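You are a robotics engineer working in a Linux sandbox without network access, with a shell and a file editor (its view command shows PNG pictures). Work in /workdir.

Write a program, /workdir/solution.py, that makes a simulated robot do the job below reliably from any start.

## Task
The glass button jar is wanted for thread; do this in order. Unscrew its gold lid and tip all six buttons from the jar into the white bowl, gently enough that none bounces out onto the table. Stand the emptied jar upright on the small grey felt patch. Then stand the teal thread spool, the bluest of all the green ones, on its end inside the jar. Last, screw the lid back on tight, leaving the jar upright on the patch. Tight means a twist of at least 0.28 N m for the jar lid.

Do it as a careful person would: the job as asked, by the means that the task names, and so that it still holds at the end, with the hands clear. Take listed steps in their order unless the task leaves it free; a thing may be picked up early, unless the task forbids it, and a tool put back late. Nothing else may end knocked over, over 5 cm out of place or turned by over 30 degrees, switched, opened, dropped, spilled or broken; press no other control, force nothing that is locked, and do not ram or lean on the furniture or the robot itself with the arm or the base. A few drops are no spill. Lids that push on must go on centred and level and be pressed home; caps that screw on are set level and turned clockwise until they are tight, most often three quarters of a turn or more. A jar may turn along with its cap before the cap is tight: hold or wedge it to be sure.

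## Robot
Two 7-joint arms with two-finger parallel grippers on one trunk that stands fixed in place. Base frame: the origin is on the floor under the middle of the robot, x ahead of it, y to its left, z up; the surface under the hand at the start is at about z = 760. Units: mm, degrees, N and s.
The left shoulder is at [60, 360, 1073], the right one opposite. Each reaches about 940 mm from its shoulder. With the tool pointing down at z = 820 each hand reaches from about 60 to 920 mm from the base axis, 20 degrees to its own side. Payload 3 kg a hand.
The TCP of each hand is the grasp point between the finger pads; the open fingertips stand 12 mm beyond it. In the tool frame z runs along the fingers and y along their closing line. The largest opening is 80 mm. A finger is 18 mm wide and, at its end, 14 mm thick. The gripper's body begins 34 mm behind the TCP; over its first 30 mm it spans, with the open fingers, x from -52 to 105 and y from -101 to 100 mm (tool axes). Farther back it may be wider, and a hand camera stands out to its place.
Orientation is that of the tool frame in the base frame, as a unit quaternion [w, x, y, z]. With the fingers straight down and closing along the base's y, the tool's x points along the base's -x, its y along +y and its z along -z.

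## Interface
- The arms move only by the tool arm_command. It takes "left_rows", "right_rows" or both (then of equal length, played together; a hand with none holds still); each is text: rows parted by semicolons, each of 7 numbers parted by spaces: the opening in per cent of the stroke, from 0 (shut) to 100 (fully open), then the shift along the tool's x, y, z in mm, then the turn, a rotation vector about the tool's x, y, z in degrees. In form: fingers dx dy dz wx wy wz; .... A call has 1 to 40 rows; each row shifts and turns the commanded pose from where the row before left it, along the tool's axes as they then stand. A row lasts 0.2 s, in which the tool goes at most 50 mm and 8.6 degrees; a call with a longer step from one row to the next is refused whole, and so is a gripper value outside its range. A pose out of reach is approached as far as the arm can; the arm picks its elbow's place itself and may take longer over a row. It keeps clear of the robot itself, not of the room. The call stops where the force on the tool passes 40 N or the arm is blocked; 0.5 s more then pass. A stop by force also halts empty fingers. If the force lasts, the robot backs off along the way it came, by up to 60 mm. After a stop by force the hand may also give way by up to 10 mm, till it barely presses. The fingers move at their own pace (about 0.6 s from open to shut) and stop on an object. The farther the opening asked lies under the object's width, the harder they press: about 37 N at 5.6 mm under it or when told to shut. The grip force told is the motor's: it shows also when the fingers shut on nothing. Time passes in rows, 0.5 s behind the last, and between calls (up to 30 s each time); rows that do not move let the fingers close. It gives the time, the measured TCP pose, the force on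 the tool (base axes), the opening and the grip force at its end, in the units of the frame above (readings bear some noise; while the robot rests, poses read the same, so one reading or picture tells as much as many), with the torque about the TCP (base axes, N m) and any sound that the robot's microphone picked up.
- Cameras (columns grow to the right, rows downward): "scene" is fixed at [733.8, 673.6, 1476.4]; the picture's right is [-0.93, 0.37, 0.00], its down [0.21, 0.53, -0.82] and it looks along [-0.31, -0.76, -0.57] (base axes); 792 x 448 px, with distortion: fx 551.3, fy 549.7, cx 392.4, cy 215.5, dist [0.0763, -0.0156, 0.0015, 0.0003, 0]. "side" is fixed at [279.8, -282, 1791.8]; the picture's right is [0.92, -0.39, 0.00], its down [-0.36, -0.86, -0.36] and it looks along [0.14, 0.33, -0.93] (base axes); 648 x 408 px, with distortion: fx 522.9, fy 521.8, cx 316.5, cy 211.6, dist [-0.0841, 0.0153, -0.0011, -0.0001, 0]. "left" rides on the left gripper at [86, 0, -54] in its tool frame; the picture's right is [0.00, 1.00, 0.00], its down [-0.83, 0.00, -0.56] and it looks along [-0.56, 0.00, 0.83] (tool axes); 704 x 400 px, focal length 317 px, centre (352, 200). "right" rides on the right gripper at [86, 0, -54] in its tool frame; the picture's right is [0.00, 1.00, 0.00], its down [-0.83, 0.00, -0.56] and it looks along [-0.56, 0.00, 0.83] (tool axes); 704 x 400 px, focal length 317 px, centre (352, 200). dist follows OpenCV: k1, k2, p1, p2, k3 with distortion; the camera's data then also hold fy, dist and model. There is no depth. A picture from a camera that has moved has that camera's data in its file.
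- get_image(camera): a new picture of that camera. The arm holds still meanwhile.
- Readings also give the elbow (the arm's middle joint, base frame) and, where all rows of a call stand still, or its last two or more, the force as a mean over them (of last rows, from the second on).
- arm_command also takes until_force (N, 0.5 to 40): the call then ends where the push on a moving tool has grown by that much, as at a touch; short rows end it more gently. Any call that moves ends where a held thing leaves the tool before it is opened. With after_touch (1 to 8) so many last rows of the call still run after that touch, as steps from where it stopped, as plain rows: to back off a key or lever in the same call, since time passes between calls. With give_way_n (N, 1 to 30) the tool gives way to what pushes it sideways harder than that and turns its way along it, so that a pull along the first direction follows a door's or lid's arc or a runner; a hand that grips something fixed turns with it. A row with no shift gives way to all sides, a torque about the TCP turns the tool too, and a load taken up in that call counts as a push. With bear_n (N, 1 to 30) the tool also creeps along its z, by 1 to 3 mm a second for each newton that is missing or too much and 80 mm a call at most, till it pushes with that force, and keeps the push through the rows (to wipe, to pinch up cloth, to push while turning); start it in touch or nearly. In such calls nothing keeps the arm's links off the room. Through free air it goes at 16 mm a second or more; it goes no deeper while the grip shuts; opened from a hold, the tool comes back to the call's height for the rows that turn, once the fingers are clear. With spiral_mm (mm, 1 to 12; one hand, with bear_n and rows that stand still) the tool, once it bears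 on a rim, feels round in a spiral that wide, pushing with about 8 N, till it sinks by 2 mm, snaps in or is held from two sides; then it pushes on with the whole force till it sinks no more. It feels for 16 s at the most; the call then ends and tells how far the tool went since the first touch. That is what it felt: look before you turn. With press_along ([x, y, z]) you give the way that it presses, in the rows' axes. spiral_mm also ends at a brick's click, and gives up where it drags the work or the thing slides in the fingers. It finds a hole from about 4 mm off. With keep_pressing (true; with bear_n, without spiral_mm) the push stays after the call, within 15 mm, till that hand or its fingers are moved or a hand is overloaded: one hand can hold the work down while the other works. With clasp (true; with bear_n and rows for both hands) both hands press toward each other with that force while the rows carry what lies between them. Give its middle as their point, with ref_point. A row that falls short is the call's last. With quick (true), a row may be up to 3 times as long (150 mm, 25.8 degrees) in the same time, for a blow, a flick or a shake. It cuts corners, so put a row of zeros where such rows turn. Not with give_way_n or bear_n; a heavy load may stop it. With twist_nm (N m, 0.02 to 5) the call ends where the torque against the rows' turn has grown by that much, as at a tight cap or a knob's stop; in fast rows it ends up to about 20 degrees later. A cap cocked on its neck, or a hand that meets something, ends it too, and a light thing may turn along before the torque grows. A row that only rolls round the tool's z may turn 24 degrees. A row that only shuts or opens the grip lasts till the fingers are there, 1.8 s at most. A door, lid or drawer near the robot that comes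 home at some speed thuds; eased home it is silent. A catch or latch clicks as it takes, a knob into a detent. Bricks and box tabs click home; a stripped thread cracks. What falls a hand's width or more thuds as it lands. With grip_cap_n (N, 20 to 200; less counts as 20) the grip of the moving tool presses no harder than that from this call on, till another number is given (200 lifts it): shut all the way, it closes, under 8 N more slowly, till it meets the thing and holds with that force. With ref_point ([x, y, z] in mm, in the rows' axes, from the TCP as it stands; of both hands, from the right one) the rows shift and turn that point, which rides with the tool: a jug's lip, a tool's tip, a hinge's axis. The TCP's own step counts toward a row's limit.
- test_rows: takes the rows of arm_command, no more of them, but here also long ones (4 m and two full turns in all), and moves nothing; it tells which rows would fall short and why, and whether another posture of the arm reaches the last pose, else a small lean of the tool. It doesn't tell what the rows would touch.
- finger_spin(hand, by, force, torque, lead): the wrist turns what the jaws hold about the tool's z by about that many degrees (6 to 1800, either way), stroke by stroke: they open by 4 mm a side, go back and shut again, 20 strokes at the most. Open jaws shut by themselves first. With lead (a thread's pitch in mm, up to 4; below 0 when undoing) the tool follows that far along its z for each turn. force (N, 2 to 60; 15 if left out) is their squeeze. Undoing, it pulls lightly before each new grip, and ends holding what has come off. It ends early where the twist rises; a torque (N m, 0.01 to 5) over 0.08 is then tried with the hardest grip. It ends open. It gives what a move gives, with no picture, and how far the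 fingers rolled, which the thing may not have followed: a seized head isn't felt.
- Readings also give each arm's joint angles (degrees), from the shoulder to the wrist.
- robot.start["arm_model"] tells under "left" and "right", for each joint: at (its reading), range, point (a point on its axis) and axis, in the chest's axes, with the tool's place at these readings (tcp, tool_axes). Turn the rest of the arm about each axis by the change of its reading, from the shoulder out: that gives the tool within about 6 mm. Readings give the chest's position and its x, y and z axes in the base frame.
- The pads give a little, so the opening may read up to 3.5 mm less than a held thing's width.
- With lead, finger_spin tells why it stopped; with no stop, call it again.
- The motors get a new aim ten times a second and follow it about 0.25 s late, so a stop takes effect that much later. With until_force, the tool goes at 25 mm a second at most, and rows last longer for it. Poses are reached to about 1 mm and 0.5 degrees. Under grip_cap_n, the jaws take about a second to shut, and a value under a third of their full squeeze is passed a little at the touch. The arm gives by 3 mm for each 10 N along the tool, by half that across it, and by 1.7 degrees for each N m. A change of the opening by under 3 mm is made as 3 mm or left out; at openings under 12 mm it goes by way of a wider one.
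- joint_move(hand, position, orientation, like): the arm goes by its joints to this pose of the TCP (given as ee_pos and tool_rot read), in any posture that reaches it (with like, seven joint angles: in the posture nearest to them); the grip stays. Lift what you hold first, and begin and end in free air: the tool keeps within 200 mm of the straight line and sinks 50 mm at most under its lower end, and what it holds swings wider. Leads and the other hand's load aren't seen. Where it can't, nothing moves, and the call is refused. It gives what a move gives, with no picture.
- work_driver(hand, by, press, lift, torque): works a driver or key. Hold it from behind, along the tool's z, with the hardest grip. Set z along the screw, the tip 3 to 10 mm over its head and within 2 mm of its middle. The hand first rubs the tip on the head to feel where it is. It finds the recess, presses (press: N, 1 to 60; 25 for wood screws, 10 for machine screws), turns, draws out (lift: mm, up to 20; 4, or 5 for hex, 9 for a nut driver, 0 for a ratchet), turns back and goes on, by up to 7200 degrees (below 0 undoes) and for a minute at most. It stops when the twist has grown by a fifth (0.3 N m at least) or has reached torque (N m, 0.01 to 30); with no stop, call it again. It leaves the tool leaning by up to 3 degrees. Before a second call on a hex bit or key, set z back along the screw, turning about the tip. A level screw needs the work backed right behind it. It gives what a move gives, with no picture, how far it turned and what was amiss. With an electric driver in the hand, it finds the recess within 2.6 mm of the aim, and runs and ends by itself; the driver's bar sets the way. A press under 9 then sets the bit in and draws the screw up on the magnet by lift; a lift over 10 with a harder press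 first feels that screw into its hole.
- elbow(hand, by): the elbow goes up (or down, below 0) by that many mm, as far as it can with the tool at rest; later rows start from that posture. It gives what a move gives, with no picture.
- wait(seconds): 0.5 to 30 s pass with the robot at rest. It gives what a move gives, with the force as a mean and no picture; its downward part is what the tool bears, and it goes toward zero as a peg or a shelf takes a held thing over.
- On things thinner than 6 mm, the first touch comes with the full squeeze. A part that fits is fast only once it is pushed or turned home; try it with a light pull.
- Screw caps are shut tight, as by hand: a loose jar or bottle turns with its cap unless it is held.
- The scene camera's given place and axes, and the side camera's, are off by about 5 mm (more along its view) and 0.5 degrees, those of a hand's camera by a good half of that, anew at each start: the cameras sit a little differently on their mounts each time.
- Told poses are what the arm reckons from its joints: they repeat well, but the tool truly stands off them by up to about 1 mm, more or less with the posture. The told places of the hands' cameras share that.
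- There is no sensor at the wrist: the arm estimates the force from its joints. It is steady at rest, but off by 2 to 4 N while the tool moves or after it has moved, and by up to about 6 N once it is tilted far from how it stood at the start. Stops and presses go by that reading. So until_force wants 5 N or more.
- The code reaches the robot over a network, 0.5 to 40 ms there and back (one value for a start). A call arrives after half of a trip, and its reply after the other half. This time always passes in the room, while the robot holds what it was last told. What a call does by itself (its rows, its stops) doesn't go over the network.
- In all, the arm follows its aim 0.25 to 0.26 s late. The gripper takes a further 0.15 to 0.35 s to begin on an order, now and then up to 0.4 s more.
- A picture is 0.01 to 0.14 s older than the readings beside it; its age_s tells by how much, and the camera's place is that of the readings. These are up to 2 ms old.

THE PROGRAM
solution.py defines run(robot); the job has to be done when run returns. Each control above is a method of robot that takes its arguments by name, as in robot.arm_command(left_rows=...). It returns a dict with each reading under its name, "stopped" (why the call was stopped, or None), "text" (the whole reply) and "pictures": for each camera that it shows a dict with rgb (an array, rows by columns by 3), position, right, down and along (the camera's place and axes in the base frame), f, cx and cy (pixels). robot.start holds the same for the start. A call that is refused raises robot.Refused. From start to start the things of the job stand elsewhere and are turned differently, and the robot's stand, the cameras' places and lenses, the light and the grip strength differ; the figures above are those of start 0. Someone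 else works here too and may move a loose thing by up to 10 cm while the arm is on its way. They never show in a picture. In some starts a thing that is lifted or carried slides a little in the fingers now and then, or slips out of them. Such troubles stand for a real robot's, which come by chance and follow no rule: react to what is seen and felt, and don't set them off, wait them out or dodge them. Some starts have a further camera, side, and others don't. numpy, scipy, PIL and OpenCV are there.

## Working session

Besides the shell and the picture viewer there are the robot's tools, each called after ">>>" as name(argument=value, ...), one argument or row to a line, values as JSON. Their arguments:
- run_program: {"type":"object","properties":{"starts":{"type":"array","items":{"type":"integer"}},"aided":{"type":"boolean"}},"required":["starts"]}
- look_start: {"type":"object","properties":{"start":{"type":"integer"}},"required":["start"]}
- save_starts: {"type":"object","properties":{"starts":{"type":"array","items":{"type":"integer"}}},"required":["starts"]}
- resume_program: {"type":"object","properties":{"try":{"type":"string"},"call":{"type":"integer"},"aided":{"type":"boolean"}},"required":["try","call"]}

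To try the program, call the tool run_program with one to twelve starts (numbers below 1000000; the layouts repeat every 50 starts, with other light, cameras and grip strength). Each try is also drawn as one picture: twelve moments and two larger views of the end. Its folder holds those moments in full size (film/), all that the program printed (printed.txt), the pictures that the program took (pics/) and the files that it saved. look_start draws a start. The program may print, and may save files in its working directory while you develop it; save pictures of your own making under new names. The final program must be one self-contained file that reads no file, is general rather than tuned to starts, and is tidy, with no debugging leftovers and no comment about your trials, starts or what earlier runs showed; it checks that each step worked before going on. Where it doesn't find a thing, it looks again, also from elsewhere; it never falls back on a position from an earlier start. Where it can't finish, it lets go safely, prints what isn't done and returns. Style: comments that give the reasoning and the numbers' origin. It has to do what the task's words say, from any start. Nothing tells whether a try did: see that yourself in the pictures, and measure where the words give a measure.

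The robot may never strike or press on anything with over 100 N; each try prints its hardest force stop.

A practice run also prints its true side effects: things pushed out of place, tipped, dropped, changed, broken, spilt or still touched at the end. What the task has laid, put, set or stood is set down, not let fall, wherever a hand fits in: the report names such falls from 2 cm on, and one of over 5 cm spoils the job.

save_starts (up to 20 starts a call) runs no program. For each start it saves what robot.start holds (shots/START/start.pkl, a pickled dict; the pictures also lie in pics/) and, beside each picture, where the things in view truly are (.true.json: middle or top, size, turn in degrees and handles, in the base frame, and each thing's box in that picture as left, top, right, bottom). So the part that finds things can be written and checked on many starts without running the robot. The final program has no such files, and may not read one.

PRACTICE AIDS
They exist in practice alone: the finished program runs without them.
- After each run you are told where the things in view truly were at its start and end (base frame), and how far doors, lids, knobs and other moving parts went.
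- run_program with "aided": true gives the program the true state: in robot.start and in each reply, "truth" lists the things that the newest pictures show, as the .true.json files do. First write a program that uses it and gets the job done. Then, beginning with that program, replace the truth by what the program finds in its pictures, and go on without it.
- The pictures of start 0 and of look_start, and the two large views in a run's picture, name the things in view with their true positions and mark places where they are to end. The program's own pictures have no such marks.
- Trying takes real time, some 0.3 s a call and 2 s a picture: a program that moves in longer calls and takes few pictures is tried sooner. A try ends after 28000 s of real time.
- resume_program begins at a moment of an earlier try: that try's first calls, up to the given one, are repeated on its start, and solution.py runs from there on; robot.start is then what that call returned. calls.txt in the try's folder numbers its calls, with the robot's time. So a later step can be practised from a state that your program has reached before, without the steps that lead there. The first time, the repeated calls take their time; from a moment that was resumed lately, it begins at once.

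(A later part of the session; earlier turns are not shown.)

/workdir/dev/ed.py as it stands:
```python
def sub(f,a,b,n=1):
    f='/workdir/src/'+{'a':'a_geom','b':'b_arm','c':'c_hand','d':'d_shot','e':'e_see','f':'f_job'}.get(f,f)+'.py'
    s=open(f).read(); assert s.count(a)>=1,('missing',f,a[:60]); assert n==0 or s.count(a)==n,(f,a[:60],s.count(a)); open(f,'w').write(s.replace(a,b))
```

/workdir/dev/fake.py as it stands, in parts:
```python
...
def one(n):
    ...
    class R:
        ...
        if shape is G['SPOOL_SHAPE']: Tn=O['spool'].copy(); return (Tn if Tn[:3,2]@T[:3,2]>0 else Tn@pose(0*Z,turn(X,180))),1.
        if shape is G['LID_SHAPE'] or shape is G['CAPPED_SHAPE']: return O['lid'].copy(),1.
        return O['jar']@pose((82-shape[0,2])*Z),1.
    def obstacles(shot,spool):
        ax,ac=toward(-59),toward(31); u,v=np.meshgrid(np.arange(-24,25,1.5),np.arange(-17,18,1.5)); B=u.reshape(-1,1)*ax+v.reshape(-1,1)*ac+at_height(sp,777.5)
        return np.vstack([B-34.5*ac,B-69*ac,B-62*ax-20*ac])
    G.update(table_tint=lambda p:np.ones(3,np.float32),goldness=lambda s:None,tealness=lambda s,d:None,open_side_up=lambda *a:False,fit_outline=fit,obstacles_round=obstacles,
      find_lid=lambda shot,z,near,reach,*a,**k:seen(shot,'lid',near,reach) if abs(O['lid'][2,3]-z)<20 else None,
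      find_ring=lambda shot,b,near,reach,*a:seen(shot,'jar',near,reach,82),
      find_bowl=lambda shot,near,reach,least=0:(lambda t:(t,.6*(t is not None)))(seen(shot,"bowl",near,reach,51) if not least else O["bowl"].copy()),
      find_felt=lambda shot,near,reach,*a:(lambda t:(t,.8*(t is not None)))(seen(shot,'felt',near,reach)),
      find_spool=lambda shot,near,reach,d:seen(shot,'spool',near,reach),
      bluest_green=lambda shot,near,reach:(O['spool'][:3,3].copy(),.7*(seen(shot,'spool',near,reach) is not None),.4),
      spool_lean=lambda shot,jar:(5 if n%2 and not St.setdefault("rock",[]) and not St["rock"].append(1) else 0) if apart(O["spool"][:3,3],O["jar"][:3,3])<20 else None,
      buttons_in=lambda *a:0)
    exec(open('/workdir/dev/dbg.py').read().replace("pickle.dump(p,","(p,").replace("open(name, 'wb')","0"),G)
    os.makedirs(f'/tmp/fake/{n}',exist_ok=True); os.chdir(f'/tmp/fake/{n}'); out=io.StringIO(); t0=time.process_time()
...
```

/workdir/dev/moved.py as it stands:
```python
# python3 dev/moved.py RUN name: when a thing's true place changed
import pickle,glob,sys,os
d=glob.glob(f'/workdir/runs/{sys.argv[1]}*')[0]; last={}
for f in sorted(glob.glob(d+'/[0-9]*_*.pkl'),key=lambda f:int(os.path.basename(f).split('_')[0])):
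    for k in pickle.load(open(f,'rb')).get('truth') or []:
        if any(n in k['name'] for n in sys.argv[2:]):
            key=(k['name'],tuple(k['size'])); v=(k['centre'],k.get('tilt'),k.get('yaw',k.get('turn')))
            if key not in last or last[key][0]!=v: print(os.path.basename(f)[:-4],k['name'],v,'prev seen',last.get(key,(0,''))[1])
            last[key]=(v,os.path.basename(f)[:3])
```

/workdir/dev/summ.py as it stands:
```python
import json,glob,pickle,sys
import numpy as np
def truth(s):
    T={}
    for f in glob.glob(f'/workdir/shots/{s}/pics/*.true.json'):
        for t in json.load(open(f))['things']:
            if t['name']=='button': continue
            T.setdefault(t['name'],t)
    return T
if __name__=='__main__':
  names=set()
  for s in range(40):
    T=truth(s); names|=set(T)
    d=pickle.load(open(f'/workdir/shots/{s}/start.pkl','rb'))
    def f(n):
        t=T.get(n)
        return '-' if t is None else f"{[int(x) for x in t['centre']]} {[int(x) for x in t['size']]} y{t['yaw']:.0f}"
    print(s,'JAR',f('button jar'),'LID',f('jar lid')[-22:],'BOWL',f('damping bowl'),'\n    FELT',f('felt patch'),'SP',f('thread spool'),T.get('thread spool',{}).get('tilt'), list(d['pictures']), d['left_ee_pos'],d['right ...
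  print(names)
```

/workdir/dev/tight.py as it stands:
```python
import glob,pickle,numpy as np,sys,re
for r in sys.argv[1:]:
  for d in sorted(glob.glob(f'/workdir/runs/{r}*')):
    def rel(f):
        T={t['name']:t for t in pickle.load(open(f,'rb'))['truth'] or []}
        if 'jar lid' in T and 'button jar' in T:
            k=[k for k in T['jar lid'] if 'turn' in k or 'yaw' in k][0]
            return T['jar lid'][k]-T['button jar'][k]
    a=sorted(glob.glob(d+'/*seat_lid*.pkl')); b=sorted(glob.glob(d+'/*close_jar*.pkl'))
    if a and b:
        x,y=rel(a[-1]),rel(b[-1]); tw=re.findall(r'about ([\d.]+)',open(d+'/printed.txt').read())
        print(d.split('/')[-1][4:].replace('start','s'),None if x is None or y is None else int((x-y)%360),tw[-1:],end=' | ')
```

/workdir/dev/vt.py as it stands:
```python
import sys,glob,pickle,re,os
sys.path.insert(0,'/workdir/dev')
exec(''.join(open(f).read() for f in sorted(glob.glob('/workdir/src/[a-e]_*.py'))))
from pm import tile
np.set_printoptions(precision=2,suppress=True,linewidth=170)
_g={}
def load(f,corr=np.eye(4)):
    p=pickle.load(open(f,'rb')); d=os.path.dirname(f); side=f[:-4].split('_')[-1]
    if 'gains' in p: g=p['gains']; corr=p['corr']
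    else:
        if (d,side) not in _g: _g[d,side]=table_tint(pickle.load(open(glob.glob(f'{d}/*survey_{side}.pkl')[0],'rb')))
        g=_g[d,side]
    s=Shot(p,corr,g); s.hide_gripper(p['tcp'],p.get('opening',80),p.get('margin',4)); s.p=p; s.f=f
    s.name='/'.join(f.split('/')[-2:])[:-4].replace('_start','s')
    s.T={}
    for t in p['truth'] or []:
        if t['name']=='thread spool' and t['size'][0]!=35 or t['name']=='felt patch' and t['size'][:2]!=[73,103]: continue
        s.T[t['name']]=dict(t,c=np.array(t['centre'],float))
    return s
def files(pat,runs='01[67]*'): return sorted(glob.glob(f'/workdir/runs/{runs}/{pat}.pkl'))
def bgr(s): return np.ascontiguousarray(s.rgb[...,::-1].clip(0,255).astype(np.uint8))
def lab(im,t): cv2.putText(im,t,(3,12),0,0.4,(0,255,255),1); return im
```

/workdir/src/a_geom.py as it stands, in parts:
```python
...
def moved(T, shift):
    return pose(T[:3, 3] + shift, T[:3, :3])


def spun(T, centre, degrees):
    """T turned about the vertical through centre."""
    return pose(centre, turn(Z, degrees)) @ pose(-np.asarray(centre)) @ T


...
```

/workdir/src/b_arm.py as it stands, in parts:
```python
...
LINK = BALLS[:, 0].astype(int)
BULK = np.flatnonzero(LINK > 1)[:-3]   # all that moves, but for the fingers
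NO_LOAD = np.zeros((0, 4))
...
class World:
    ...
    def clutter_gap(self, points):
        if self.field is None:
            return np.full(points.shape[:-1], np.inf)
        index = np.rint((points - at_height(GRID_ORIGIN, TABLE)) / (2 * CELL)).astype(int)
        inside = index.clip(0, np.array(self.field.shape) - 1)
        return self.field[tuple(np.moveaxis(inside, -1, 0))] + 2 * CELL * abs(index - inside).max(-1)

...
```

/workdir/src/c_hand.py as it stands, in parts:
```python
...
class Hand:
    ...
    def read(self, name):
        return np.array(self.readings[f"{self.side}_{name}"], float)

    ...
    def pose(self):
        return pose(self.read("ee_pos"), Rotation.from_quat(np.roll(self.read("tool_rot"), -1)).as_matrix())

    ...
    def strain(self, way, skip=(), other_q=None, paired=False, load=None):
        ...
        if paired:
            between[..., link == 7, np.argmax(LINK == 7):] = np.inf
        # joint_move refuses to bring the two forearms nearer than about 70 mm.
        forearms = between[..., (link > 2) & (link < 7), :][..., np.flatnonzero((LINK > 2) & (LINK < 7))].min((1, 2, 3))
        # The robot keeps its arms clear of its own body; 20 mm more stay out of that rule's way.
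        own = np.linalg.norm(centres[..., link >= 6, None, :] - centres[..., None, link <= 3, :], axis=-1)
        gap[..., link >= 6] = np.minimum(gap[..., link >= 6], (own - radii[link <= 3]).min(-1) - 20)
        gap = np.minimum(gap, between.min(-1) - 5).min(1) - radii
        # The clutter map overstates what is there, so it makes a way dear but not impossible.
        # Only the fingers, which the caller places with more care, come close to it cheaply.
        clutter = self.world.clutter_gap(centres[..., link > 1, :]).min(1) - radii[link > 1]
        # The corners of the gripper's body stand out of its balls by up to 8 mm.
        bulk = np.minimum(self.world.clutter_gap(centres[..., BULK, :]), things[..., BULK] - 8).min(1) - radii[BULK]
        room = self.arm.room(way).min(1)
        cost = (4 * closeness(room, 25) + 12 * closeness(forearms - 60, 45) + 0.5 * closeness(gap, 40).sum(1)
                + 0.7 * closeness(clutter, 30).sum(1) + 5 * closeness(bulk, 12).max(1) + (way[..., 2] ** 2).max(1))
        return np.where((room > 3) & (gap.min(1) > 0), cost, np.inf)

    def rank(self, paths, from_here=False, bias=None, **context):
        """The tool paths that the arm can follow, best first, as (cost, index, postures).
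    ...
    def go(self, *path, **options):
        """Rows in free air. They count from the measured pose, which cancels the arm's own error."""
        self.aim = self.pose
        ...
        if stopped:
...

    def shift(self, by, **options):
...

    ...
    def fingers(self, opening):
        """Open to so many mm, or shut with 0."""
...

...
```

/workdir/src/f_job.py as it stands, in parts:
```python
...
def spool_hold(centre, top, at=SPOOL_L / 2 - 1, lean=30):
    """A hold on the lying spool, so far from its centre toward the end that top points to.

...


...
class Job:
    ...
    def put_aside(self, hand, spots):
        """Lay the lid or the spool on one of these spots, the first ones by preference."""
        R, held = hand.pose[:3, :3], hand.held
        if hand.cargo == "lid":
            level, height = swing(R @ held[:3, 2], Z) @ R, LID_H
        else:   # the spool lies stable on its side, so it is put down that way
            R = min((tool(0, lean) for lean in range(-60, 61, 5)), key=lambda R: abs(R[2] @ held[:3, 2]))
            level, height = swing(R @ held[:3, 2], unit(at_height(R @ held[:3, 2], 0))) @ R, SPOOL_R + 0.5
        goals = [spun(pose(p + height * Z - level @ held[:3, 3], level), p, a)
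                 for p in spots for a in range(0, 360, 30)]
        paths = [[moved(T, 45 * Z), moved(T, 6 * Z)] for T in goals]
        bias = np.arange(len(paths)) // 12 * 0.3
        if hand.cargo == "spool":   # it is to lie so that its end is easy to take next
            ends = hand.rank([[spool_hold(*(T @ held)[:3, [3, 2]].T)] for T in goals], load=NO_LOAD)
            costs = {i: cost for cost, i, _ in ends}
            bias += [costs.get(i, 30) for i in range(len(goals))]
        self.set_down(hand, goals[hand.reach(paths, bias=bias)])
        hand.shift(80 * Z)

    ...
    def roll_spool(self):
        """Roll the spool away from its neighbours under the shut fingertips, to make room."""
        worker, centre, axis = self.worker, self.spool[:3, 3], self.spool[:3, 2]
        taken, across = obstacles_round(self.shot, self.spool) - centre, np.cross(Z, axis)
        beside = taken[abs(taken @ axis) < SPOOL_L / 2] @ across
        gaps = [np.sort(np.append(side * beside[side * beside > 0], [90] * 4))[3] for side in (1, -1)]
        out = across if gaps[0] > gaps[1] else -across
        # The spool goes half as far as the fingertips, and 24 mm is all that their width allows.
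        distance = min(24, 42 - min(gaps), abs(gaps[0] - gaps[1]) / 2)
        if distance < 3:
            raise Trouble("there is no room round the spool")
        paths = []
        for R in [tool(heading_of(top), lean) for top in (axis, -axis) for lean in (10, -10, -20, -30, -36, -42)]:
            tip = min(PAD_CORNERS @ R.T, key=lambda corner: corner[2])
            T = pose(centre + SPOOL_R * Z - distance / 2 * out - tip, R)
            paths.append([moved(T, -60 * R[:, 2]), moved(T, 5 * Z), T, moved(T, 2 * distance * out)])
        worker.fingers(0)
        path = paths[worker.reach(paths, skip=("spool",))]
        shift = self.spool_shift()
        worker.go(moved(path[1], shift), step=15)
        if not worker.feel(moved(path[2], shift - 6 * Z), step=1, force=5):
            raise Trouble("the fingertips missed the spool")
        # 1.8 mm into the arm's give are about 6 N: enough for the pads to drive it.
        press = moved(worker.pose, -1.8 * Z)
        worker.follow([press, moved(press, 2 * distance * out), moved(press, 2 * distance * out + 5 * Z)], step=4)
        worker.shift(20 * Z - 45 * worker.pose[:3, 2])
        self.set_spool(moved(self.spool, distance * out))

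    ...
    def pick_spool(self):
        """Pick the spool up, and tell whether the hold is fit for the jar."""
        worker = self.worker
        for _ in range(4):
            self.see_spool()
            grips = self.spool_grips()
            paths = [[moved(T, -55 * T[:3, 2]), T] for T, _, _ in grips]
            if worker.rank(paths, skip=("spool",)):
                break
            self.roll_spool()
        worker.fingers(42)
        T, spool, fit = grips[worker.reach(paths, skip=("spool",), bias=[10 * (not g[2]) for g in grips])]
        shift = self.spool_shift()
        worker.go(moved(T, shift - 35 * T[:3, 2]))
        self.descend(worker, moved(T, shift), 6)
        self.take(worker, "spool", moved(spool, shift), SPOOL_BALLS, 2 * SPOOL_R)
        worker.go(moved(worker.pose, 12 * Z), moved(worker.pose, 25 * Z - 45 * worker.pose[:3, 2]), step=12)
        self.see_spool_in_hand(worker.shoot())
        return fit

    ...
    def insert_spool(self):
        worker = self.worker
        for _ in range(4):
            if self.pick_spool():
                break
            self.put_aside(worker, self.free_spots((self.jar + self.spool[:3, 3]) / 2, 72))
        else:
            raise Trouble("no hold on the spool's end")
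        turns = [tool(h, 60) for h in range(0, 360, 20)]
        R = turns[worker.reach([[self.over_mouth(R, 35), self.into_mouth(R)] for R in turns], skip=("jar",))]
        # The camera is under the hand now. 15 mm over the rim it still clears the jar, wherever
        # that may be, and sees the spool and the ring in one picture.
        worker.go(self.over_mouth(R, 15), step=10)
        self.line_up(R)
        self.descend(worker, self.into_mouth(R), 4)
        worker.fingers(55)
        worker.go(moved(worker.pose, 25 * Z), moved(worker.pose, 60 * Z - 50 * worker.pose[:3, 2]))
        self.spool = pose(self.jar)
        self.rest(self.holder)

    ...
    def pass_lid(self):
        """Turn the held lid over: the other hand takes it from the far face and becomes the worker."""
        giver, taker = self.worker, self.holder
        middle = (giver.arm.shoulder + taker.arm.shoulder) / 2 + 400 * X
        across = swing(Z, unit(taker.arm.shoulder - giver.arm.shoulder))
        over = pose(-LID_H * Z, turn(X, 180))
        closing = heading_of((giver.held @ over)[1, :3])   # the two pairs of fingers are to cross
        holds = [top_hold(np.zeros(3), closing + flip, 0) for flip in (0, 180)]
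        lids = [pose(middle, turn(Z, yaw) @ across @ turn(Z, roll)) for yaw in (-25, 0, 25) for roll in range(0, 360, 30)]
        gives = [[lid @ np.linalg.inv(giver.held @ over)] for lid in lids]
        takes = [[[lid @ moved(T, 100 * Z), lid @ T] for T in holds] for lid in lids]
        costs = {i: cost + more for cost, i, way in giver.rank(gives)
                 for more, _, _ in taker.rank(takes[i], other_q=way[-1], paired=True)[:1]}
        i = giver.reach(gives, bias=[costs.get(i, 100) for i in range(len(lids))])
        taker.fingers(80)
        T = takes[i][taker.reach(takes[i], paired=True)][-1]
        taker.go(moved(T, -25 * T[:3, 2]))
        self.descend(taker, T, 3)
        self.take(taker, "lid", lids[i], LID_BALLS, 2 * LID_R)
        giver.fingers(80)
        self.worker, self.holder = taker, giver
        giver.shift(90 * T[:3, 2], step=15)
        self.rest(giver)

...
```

```bash
cd /workdir; sed -i "s/      find_ring=lambda shot,b,near/      find_held_ring=lambda *a:O['jar'].copy(),\n      find_ring=lambda shot,b,near/" dev/fake.py
time python3 dev/fake.py $(seq 0 39) > /tmp/fake.out 2>&1; cat /tmp/fake.out | cut -c1-260
```

```text
0: t 433 cpu 5 calls 314 felt [-0. -0.] tilt 150 fall 56 turn 8 | Done.
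1: t 489 cpu 6 calls 360 felt [0. 0.] tilt 150 fall 56 turn 10 | While standing the spool in the jar: the left arm fell short / Done.
2: t 426 cpu 6 calls 313 felt [ 0. -0.] tilt 150 fall 56 turn 8 | Done.
3: t 469 cpu 6 calls 341 felt [-0. -0.] tilt 150 fall 56 turn 8 | Done.
4: t 415 cpu 5 calls 302 felt [-0. -0.] tilt 150 fall 57 turn 8 | Done.
5: t 477 cpu 6 calls 346 felt [ 0. -0.] tilt 150 fall 56 turn 8 | Done.
6: t 409 cpu 5 calls 302 felt [-0.  0.] tilt 150 fall 57 turn 8 | Done.
7: t 474 cpu 6 calls 340 felt [ 0. -0.] tilt 150 fall 57 turn 8 | Done.
8: t 424 cpu 5 calls 310 felt [0. 0.] tilt 150 fall 57 turn 8 | Done.
9: t 484 cpu 6 calls 348 felt [-0.  0.] tilt 150 fall 56 turn 8 | Done.
10: t 430 cpu 5 calls 312 felt [0. 0.] tilt 150 fall 57 turn 8 | Done.
11: t 484 cpu 5 calls 346 felt [ 0. -0.] tilt 150 fall 57 turn 8 | Done.
12: t 434 cpu 5 calls 313 felt [-0. -0.] tilt 150 fall 56 turn 8 | Done.
13: t 468 cpu 6 calls 341 felt [-0.  0.] tilt 150 fall 57 turn 8 | Done.
14: t 432 cpu 6 calls 319 felt [ 0. -0.] tilt 150 fall 56 turn 8 | While standing the spool in the jar: the left arm fell short / Done.
15: t 486 cpu 7 calls 352 felt [0. 0.] tilt 150 fall 57 turn 8 | Done.
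16: t 412 cpu 6 calls 309 felt [-0.  0.] tilt 150 fall 56 turn 8 | Done.
17: t 506 cpu 6 calls 368 felt [-0.  0.] tilt 150 fall 57 turn 8 | While standing the spool in the jar: the left arm fell short / Done.
18: t 890 cpu 13 calls 741 felt [-0. -0.] tilt 150 fall 0 turn 400 | While standing the spool in the jar: no hold on the spool's end / Not done: standing the spool in the jar, screwing the lid on, leaving the jar on the felt
19: t 477 cpu 6 calls 344 felt [0. 0.] tilt 150 fall 57 turn 8 | Done.
20: t 436 cpu 5 calls 323 felt [-0. -0.] tilt 150 fall 56 turn 8 | While standing the spool in the jar: the left arm fell short / Done.
21: t 493 cpu 6 calls 369 felt [ 0. -0.] tilt 150 fall 57 turn 7 | While standing the spool in the jar: the left arm fell short / Done.
22: t 414 cpu 6 calls 304 felt [-0.  0.] tilt 150 fall 57 turn 8 | Done.
23: t 494 cpu 7 calls 361 felt [-0. -0.] tilt 150 fall 57 turn 8 | While standing the spool in the jar: the left arm fell short / Done.
24: t 418 cpu 7 calls 309 felt [-0.  0.] tilt 150 fall 57 turn 8 | Done.
25: t 472 cpu 7 calls 343 felt [ 0. -0.] tilt 150 fall 57 turn 8 | Done.
26: t 418 cpu 5 calls 307 felt [0. 0.] tilt 150 fall 57 turn 8 | Done.
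27: t 486 cpu 6 calls 351 felt [-0. -0.] tilt 150 fall 56 turn 8 | Done.
28: t 417 cpu 5 calls 310 felt [0. 0.] tilt 150 fall 57 turn 8 | Done.
29: t 505 cpu 7 calls 365 felt [-0.  0.] tilt 150 fall 56 turn 8 | Done.
30: t 447 cpu 6 calls 326 felt [-0.  0.] tilt 150 fall 57 turn 8 | While standing the spool in the jar: the left arm fell short / Done.
31: t 578 cpu 9 calls 413 felt [-0.  0.] tilt 150 fall 56 turn 8 | Done.
32: t 419 cpu 8 calls 309 felt [-14.   0.] tilt 150 fall 57 turn 8 | Done.
33: t 460 cpu 7 calls 339 felt [-0.  0.] tilt 150 fall 57 turn 8 | Done.
34: t 438 cpu 6 calls 317 felt [0. 0.] tilt 150 fall 57 turn 8 | Done.
35: t 491 cpu 7 calls 353 felt [ 0. -0.] tilt 150 fall 56 turn 8 | Done.
36: t 433 cpu 7 calls 321 felt [ 0. -0.] tilt 150 fall 57 turn 8 | While standing the spool in the jar: the left arm fell short / Done.
37: t 480 cpu 7 calls 346 felt [0. 0.] tilt 150 fall 56 turn 8 | Done.
38: t 413 cpu 7 calls 307 felt [-0.  0.] tilt 150 fall 57 turn 8 | Done.
39: t 555 cpu 9 calls 405 felt [-0. -0.] tilt 150 fall 56 turn 8 | Done.
real	2m18.644s
user	4m19.626s
sys	0m4.394s
```

```bash
cd /workdir; grep -n "insert_spool" /tmp/fake/18/log.txt | head -3; awk '/insert_spool/{c++} c==1' /tmp/fake/18/log.txt | grep -v "find_\|shot\|try_travel\|fit_outl" | cut -c1-170 | head -70; echo; grep -B12 "fell short" /tmp/fake/1/log.txt | cut -c1-170 | head -30
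```

```text
305: 162  227.1   insert_spool 
452: 234  315.3     !! insert_spool no hold on the spool's end
488: 245  326.1   insert_spool 
 162  227.1   insert_spool 
 162  227.1     pick_spool 
 162  227.1       see_spool 
 162  227.1         left.rank [60] -> [41]  
 165  230.6       <see_spool -> None [758.   89.  777.5]  
 165  230.6       spool_grips  -> ()  
 165  230.6       left.rank () -> ()  
 165  230.6       roll_spool 
 166  231.3         left.fingers 0 -> None opening 0.0 
 166  231.3         left.rank [12] -> [8]  
 169  237.4         spool_shift 
 170  237.4         <spool_shift -> [0. 0. 0.]  
 172  241.4         STOP arm_command touch F [0, 0, 0] [0, 0, 0]
 172  241.4         left.feel T[744.2  88.6 802.4] z[ -9  15 -98] -> True T[744.2  88.6 808.4] z[ -9  15 -98] 
 174  246.0       see_spool 
 174  246.0         left.rank [60] -> [40]  
 176  247.7       <see_spool -> None [778.6 101.4 777.5]  
 176  247.7       spool_grips  -> [12]  
 176  247.7       left.rank [12] -> [6]  
 177  248.4       left.fingers 42 -> None opening 42.0 
 177  248.4       left.rank [12] -> [6]  
 178  250.0       spool_shift 
 179  250.0       <spool_shift -> [0. 0. 0.]  
 180  250.7       descend left T[778.6 101.4 783.5] z[   0    0 -100] 6
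 181  253.0         left.feel T[778.6 101.4 783.5] z[   0    0 -100] -> False T[778.6 101.4 783.5] z[   0    0 -100] 
 181  253.0       take left spool T[778.6 101.4 777.5] z[ 52 -86   0] arr 35.00
 182  253.7         left.fingers 0 -> None opening 34.6 
 184  255.4       see_spool_in_hand .
 184  255.4     <pick_spool -> False  
 184  255.4     put_aside left [8]
 184  255.4       left.rank [96] -> [54]  
 184  255.4       left.rank [96] -> [84]  
 185  256.9       set_down left T[605. -80. 784.] z[   0    0 -100]
 187  262.7         STOP arm_command touch F [0, 0, 0] [0, 0, 0]
 187  262.7         left.feel T[605. -80. 769.] z[   0    0 -100] -> True T[605.1 -80.  784.7] z[   0    0 -100] 
 188  263.4         left.fingers 60.00 -> None opening 60.0 
 189  264.5     pick_spool 
 189  264.5       see_spool 
 189  264.5         left.rank [60] -> [47]  
 191  265.7       <see_spool -> None [605.  -80.  778.7]  
 191  265.7       spool_grips  -> [14]  
 191  265.7       left.rank [14] -> [5]  
 192  266.4       left.fingers 42 -> None opening 42.0 
 192  266.4       left.rank [14] -> [5]  
 193  267.9       spool_shift 
 194  267.9       <spool_shift -> [0. 0. 0.]  
 195  268.6       descend left T[605.  -80.5 784.6] z[  0  26 -97] 6
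 196  270.9         left.feel T[605.  -80.5 784.6] z[  0  26 -97] -> False T[605.  -80.5 784.7] z[  0  26 -97] 
 196  270.9       take left spool T[605.  -80.  778.7] z[   0 -100    0] arr 35.00
 197  271.6         left.fingers 0 -> None opening 34.6 
 199  273.3       see_spool_in_hand .
 199  273.3     <pick_spool -> False  
 199  273.3     put_aside left [8]
 199  273.3       left.rank [96] -> [53]  
 199  273.3       left.rank [96] -> [91]  
 200  274.4       set_down left T[605.  -80.6 783.9] z[  0  26 -97]
 202  279.8         STOP arm_command touch F [0, 0, 0] [0, 0, 0]
 202  279.8         left.feel T[605.  -80.6 768.9] z[  0  26 -97] -> True T[605.  -80.6 784. ] z[  0  26 -97] 
 203  280.5         left.fingers 60.00 -> None opening 60.0 
 204  281.6     pick_spool 
 204  281.6       see_spool 
 204  281.6         left.rank [60] -> [47]  
 206  282.7       <see_spool -> None [604.9 -80.1 778. ]  
 206  282.7       spool_grips  -> [14]  
 206  282.7       left.rank [14] -> [5]  
 207  283.4       left.fingers 42 -> None opening 42.0 
 207  283.4       left.rank [14] -> [5]  
 208  284.5       spool_shift 
 209  284.5       <spool_shift -> [0. 0. 0.]  
 210  285.2       descend left T[604.9 -80.6 783.9] z[  0  26 -97] 6

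 168  233.2       left.rank () -> ()  
 168  233.2       roll_spool 
 169  233.9         left.fingers 0 -> None opening 0.0 
 169  233.9         left.rank [12] -> [9]  
 170  235.9         left.try_travel [ 0.2  1.1  0.3  0.8 -0.5  1.5 -0.5] T[756.  119.  865.7] z[-18  29 -94] -> True  
 170  235.9         spool_shift 
 171  235.9           shot 171_spool_shift_left.pkl
 171  235.9           fit_outline arr T[758.  139.  777.5] z[ 52 -86   0] [6] 8 -> (T[758.  139.  777.5] z[ 52 -86   0],1.00)  
 171  235.9         <spool_shift -> [0. 0. 0.]  
 173  240.1         STOP arm_command touch F [0, 0, 0] [0, 0, 0]
 173  240.1         left.feel T[745.5 136.6 803.4] z[-18  29 -94] -> True T[745.5 136.5 809.8] z[-18  29 -94] 
 175  244.7         TEXT out of reach
 175  244.7         !! roll_spool the left arm fell short
 175  244.7       !! pick_spool the left arm fell short
 175  244.7     !! insert_spool the left arm fell short
 175  244.7   !! spool_to_jar the left arm fell short
```

```bash
cd /workdir; python3 - <<'E'
exec(open('dev/ed.py').read())
sub('f','''            paths.append([moved(T, -60 * R[:, 2]), moved(T, 5 * Z), T, moved(T, 2 * distance * out)])
''','''            end = moved(T, 2 * distance * out)
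            paths.append([moved(T, -60 * R[:, 2]), moved(T, 5 * Z), T, end, moved(end, 20 * Z - 45 * R[:, 2])])
''')
sub('f','''            costs = {i: cost for cost, i, _ in ends}
            bias += [costs.get(i, 30) for i in range(len(goals))]
''','''            costs = {i: cost for cost, i, _ in ends}
            bias += [costs.get(i, 30) for i in range(len(goals))]
            if os.environ.get('DBGP'): print(sorted((round(c,1),goals[i][:2,3].round().tolist(),i%12) for i,c in costs.items())[:10], [(round(c,1),i,round(costs.get(i,30),1)) for c,i,_ in hand.rank(paths,bias=bias)[:8]], self.bowl, spots, file=sys.stderr)
''')
E
DBGP=1 python3 dev/fake.py 18 2>&1 | head -3 | cut -c1-1500
```

```text
[(np.float64(1.2), [500.0, -130.0], np.int64(8)), (np.float64(1.2), [500.0, -130.0], np.int64(9)), (np.float64(1.2), [560.0, -120.0], np.int64(8)), (np.float64(1.4), [435.0, 485.0], np.int64(0)), (np.float64(1.4), [435.0, 485.0], np.int64(11)), (np.float64(1.4), [440.0, 425.0], np.int64(0)), (np.float64(1.4), [500.0, -130.0], np.int64(7)), (np.float64(1.4), [500.0, -130.0], np.int64(11)), (np.float64(1.5), [500.0, -130.0], np.int64(10)), (np.float64(1.5), [560.0, -120.0], np.int64(9))] [(np.float64(3.8), np.int64(21), np.float64(1.5)), (np.float64(4.8), np.int64(69), np.float64(1.5)), (np.float64(4.9), np.int64(81), np.float64(1.2)), (np.float64(5.0), np.int64(2), np.float64(3.0)), (np.float64(5.0), np.int64(80), np.float64(1.2)), (np.float64(5.0), np.int64(68), np.float64(1.2)), (np.float64(5.2), np.int64(9), np.float64(3.2)), (np.float64(5.3), np.int64(25), np.float64(1.6))] [500.   4. 760.] [array([760., 250., 760.]), array([605., -80., 760.]), array([440., 425., 760.]), array([740., -50., 760.]), array([795., -25., 760.]), array([ 560., -120.,  760.]), array([ 500., -130.,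  760.]), array([435., 485., 760.])]
[(np.float64(1.1), [430.0, -111.0], np.int64(8)), (np.float64(1.1), [430.0, -111.0], np.int64(9)), (np.float64(1.1), [430.0, -111.0], np.int64(10)), (np.float64(1.1), [445.0, -171.0], np.int64(8)), (np.float64(1.1), [490.0, -131.0], np.int64(8)), (np.float64(1.1), [490.0, -131.0], np.int64(9)), (np.float64(1.1), [525.0, -181.0], np.int64(8)), (np.float64(1.1), [550.0, -121.0], np.int64(8)), (np.float64(1.2), [444.0, -170.0], np.int64(7)), (np.float64(1.2), [445.0, -171.0], np.int64(9))] [(np.float64(3.1), np.int64(9), np.float64(1.4)), (np.float64(3.3), np.int64(21), np.float64(1.1)), (np.float64(3.4), np.int64(20), np.float64(1.1)), (np.float64(3.5), np.int64(33), np.float64(1.2)), (np.float64(3.5), np.int64(32), np.float64(1.1)), (np.float64(3.6), np.int64(19), np.float64(1.3)), (np.float64(3.8), np.int64(45), np.float64(1.1)), (np.float64(3.8), np.int64(22), np.float64(1.1))] [500.   4. 760.] [array([605., -80., 760.]), array([ 430., -110.,  760.]), array([ 550., -120.,  760.]), array([ 490., -130.,  760.]), array([ 600., -155.,  760.]), array([735., -55., 760.]), array([ 445., -170.,  760.]), array([ 525., -180.,  760.])]
[(np.float64(1.1), [430.0, -111.0], np.int64(9)), (np.float64(1.1), [430.0, -110.0], np.int64(8)), (np.float64(1.1), [430.0, -110.0], np.int64(10)), (np.float64(1.1), [445.0, -171.0], np.int64(9)), (np.float64(1.1), [445.0, -170.0], np.int64(8)), (np.float64(1.1), [490.0, -131.0], np.int64(9)), (np.float64(1.1), [490.0, -130.0], np.int64(8)), (np.float64(1.1), [525.0, -180.0], np.int64(8)), (np.float64(1.1), [550.0, -120.0], np.int64(8)), (np.float64(1.2), [445.0, -170.0], np.int64(7))] [(np.float64(3.1), np.int64(9), np.float64(1.4)), (np.float64(3.2), np.int64(21), np.float64(1.1)), (np.float64(3.3), np.int64(20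), np.float64(1.1)), (np.float64(3.5), np.int64(33), np.float64(1.2)), (np.float64(3.5), np.int64(32), np.float64(1.1)), (np.float64(3.6), np.int64(19), np.float64(1.3)), (np.float64(3.8), np.int64(45), np.float64(1.1)), (np.float64(3.8), np.int64(44), np.float64(1.1))] [500.   4. 760.] [array([605., -80., 760.]), array([ 430., -110.,  760.]), array([ 550., -120.,  760.]), array([ 490., -130.,  760.]), array([ 600., -155.,  760.]), array([735., -55., 760.]), array([ 445., -170.,  760.]), array([ 525., -180.,  760.])]
```

```bash
cd /workdir; python3 - <<'E'
exec(open('dev/ed.py').read())
import re
s=open('src/f_job.py').read(); s=re.sub(r".*DBGP.*\n","",s); open('src/f_job.py','w').write(s)
sub('f','''            ends = hand.rank([[spool_hold(*(T @ held)[:3, [3, 2]].T)] for T in goals], load=NO_LOAD)
            costs = {i: cost for cost, i, _ in ends}
''','''            ends = [spool_hold(*(T @ held)[:3, [3, 2]].T) for T in goals]
            costs = {i: cost for cost, i, _ in hand.rank([[backed(T, 75), T] for T in ends], load=NO_LOAD)}
''')
sub('f','paths = [[moved(T, -55 * T[:3, 2]), T] for T, _, _ in grips]','paths = [[backed(T, 55), T] for T, _, _ in grips]')
sub('f','worker.go(moved(T, shift - 35 * T[:3, 2]))','worker.go(moved(backed(T, 35), shift))')
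sub('f','worker.go(moved(worker.pose, 12 * Z), moved(worker.pose, 25 * Z - 45 * worker.pose[:3, 2]), step=12)','worker.go(moved(worker.pose, 12 * Z), moved(backed(worker.pose, 45), 25 * Z), step=12)')
sub('f','moved(worker.pose, 60 * Z - 50 * worker.pose[:3, 2]))','moved(backed(worker.pose, 50), 60 * Z))')
sub('f','taker.go(moved(T, -25 * T[:3, 2]))','taker.go(backed(T, 25))')
sub('f','paths.append([moved(T, -60 * R[:, 2]), moved(T, 5 * Z), T, end, moved(end, 20 * Z - 45 * R[:, 2])])','paths.append([backed(T, 60), moved(T, 5 * Z), T, end, moved(backed(end, 45), 20 * Z)])')
sub('f','worker.shift(20 * Z - 45 * worker.pose[:3, 2])','worker.go(moved(backed(worker.pose, 45), 20 * Z))')
sub('a','''def spun(T, centre, degrees):''','''def backed(T, distance):
    """A tool pose drawn back along its fingers."""
    return moved(T, -distance * T[:3, 2])


def spun(T, centre, degrees):''')
E
time python3 dev/fake.py 1 14 17 18 20 21 23 30 36 $(seq 40 159) > /tmp/fake.out 2>&1; grep -v "| Done.$" /tmp/fake.out | cut -c1-300; grep -c "Done.$" /tmp/fake.out
```

```text
Still running in the background as job /tmp/bash_jobs.1000/743f5da9417e (pid 9179).
```

```bash
cd /workdir; cat /tmp/bash_jobs.1000/743f5da9417e/stdout; python3 dev/tight.py 047
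```

```text
30: t 447 cpu 7 calls 326 felt [-0.  0.] tilt 150 fall 57 turn 8 | While standing the spool in the jar: the left arm fell short / Done.
70: t 448 cpu 7 calls 325 felt [0. 0.] tilt 150 fall 56 turn 8 | While standing the spool in the jar: the left arm fell short / Done.
81: t 554 cpu 8 calls 410 felt [14.  0.] tilt 150 fall 56 turn 8 | While standing the emptied jar on the felt: the right arm fell short / While standing the spool in the jar: no room to rock the jar / Done.
92: t 439 cpu 6 calls 316 felt [-0. -3.] tilt 150 fall 56 turn 8 | While standing the emptied jar on the felt: the right arm fell short / Done.
95: t 429 cpu 6 calls 322 felt [ 0. -0.] tilt 150 fall 57 turn 8 | While standing the spool in the jar: the left arm fell short / Done.
129
s55 270 ['0.61'] | s71 293 ['0.78'] | s72 270 ['0.73'] | s73 270 ['0.77'] | s76 269 ['0.61'] | s77 270 ['0.60'] | s78 270 ['0.50'] | s79 270 ['0.81'] | s83 271 ['0.70'] | s86 267 ['0.70'] | s87 270 ['0.89'] | 
```

```bash
cd /workdir; for n in 81 92 30 95; do grep -m1 -B9 -A12 "fell short" /tmp/fake/$n/log.txt | grep -v "find_\|shot\|!!\|try_travel" | cut -c1-150; echo; done
```

```text
 137  187.1       <holds -> ([5],[5])  
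 137  187.1     <felt_places -> ([341.5 502.6 763. ])  
 137  187.1     carry_jar right ([341.5 502.6 763. ])
 137  187.1       right.rank [96] True [96] -> [6]  
 140  197.1       see_jar_in_hand 
 141  197.1       <see_jar_in_hand -> .  
 141  197.1       set_down right T[342.5 496.7 816. ] z[-17  98 -14]
 143  202.3         TEXT out of reach
 143  202.3 let_go 
 143  202.3   free_worker 
 143  202.3   free_holder 
 143  202.3     carry_jar right [8]
 143  202.3       right.rank [768] True [768] -> [28]  
 145  207.4       see_jar_in_hand 
 146  207.4       <see_jar_in_hand -> .  

 136  191.3       <holds -> [4]  
 136  191.3     <felt_places -> ([486.6 441.9 763. ])  
 136  191.3     carry_jar right ([486.6 441.9 763. ])
 136  191.3       right.rank [96] True [96] -> [7]  
 139  201.3       see_jar_in_hand 
 140  201.3       <see_jar_in_hand -> .  
 140  201.3       set_down right T[481.7 438.5 816. ] z[ 81  57 -14]
 142  206.7         TEXT out of reach
 142  206.7 let_go 
 142  206.7   free_worker 
 142  206.7   free_holder 
 142  206.7     carry_jar right [8]
 142  206.7       right.rank [768] True [768] -> ()  
 142  206.7     <carry_jar -> False  
 142  206.7     stand_here right
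 142  206.7       set_down right T[479.3 436.8 816. ] z[ 81  57 -14]

 186  255.9     put_aside left [8]
 186  255.9       left.rank [96] -> [80]  
 186  255.9       left.rank [96] -> [88]  
 190  263.9       set_down left T[559.2  35.5 783.7] z[ 43 -25 -87]
 192  269.5         STOP arm_command touch F [0, 0, 0] [0, 0, 0]
 192  269.5         left.feel T[559.2  35.5 768.7] z[ 43 -25 -87] -> True T[559.2  35.5 784.4] z[ 43 -25 -87] 
 193  270.2         left.fingers 60.00 -> None opening 60.0 
 194  271.3       TEXT out of reach
 194  271.3 let_go 
 194  271.3   free_worker 
 195  272.4     TEXT out of reach
 195  272.4   free_holder 
 195  272.4   rest left
 195  272.4     left.rank ((T[ 300.  500. 1150.] z[-40 -14 -91])) -> ((1.26,0,[[-0.3 -0.6 -0.2  2.4 -0.1  1.8 -0. ]]))  
 198  278.4   rest right
 198  278.4 spool_to_jar 
 198  278.4   rest right

 215  288.4       see_spool_in_hand . .
 215  288.4         fit_outline arr T[544.9  50.4 897.1] z[  0   0 100] [6] 8 -> (T[544.9  50.4 897. ] z[  0   0 100],1.00)  
 215  288.4     descend left T[551.6  44.9 876.8] z[-62  52 -59] 4
 216  291.3       left.feel T[551.6  44.9 876.8] z[-62  52 -59] -> False T[551.6  44.9 876.8] z[-62  52 -59] 
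 217  292.0     left.fingers 55 -> None opening 55.0 
 218  293.3     TEXT out of reach
 218  293.3 let_go 
 218  293.3   free_worker 
 218  293.3   free_holder 
 218  293.3   rest left
 218  293.3     left.rank ((T[ 300.  500. 1150.] z[-40 -14 -91])) -> ((1.24,0,[[-0.3 -0.6 -0.2  2.4 -0.1  1.8 -0. ]]))  
 222  301.9   rest right
 222  301.9     right.rank ((T[ 300. -500. 1150.] z[-40  14 -91])) -> ((0.80,0,[[-0.3 -0.6 -0.2  2.4 -0.1  1.8 -0. ]]))  
 225  307.7 spool_to_jar 
 225  307.7   rest right
```

```bash
cd /workdir; grep -n "BULK" src/*.py; python3 - <<'E'
exec(open('dev/ed.py').read())
sub('c','''        # The clutter map overstates what is there, so it makes a way dear but not impossible.
        # Only the fingers, which the caller places with more care, come close to it cheaply.
        clutter = self.world.clutter_gap(centres[..., link > 1, :]).min(1) - radii[link > 1]
        # The corners of the gripper's body stand out of its balls by up to 8 mm.
        bulk = np.minimum(self.world.clutter_gap(centres[..., BULK, :]), things[..., BULK] - 8).min(1) - radii[BULK]
''','''        # The clutter map overstates what is there, so it makes a way dear but not impossible. Only
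        # the fingers and small loads, which the caller places with more care, come close to it cheaply.
        # The corners of the gripper's body stand out of its balls by up to 8 mm.
        clutter = self.world.clutter_gap(centres).min(1) - radii
        bulky = np.append(BULK, np.arange(len(LINK), len(link)) if self.cargo == "jar" else BULK[:0])
        bulk = np.minimum(clutter, things.min(1) - radii - 8)[:, bulky]
        clutter = clutter[:, link > 1]
''')
E
python3 dev/fake.py 0 3 5 18 31 39 | cut -c1-200; ./mk d
```

```text
src/b_arm.py:20:BULK = np.flatnonzero(LINK > 1)[:-3]   # all that moves, but for the fingers
src/c_hand.py:69:        bulk = np.minimum(self.world.clutter_gap(centres[..., BULK, :]), things[..., BULK] - 8).min(1) - radii[BULK]
0: t 432 cpu 5 calls 313 felt [-0. -0.] tilt 150 fall 56 turn 8 | Done.
3: t 471 cpu 5 calls 343 felt [-0.  0.] tilt 150 fall 56 turn 8 | Done.
5: t 477 cpu 6 calls 346 felt [ 0. -0.] tilt 150 fall 56 turn 8 | Done.
18: t 421 cpu 4 calls 307 felt [-0. -0.] tilt 150 fall 56 turn 8 | Done.
31: t 578 cpu 8 calls 413 felt [-0.  0.] tilt 150 fall 56 turn 8 | Done.
39: t 554 cpu 7 calls 405 felt [-0. -0.] tilt 150 fall 56 turn 8 | Done.
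2313 solution.py
```

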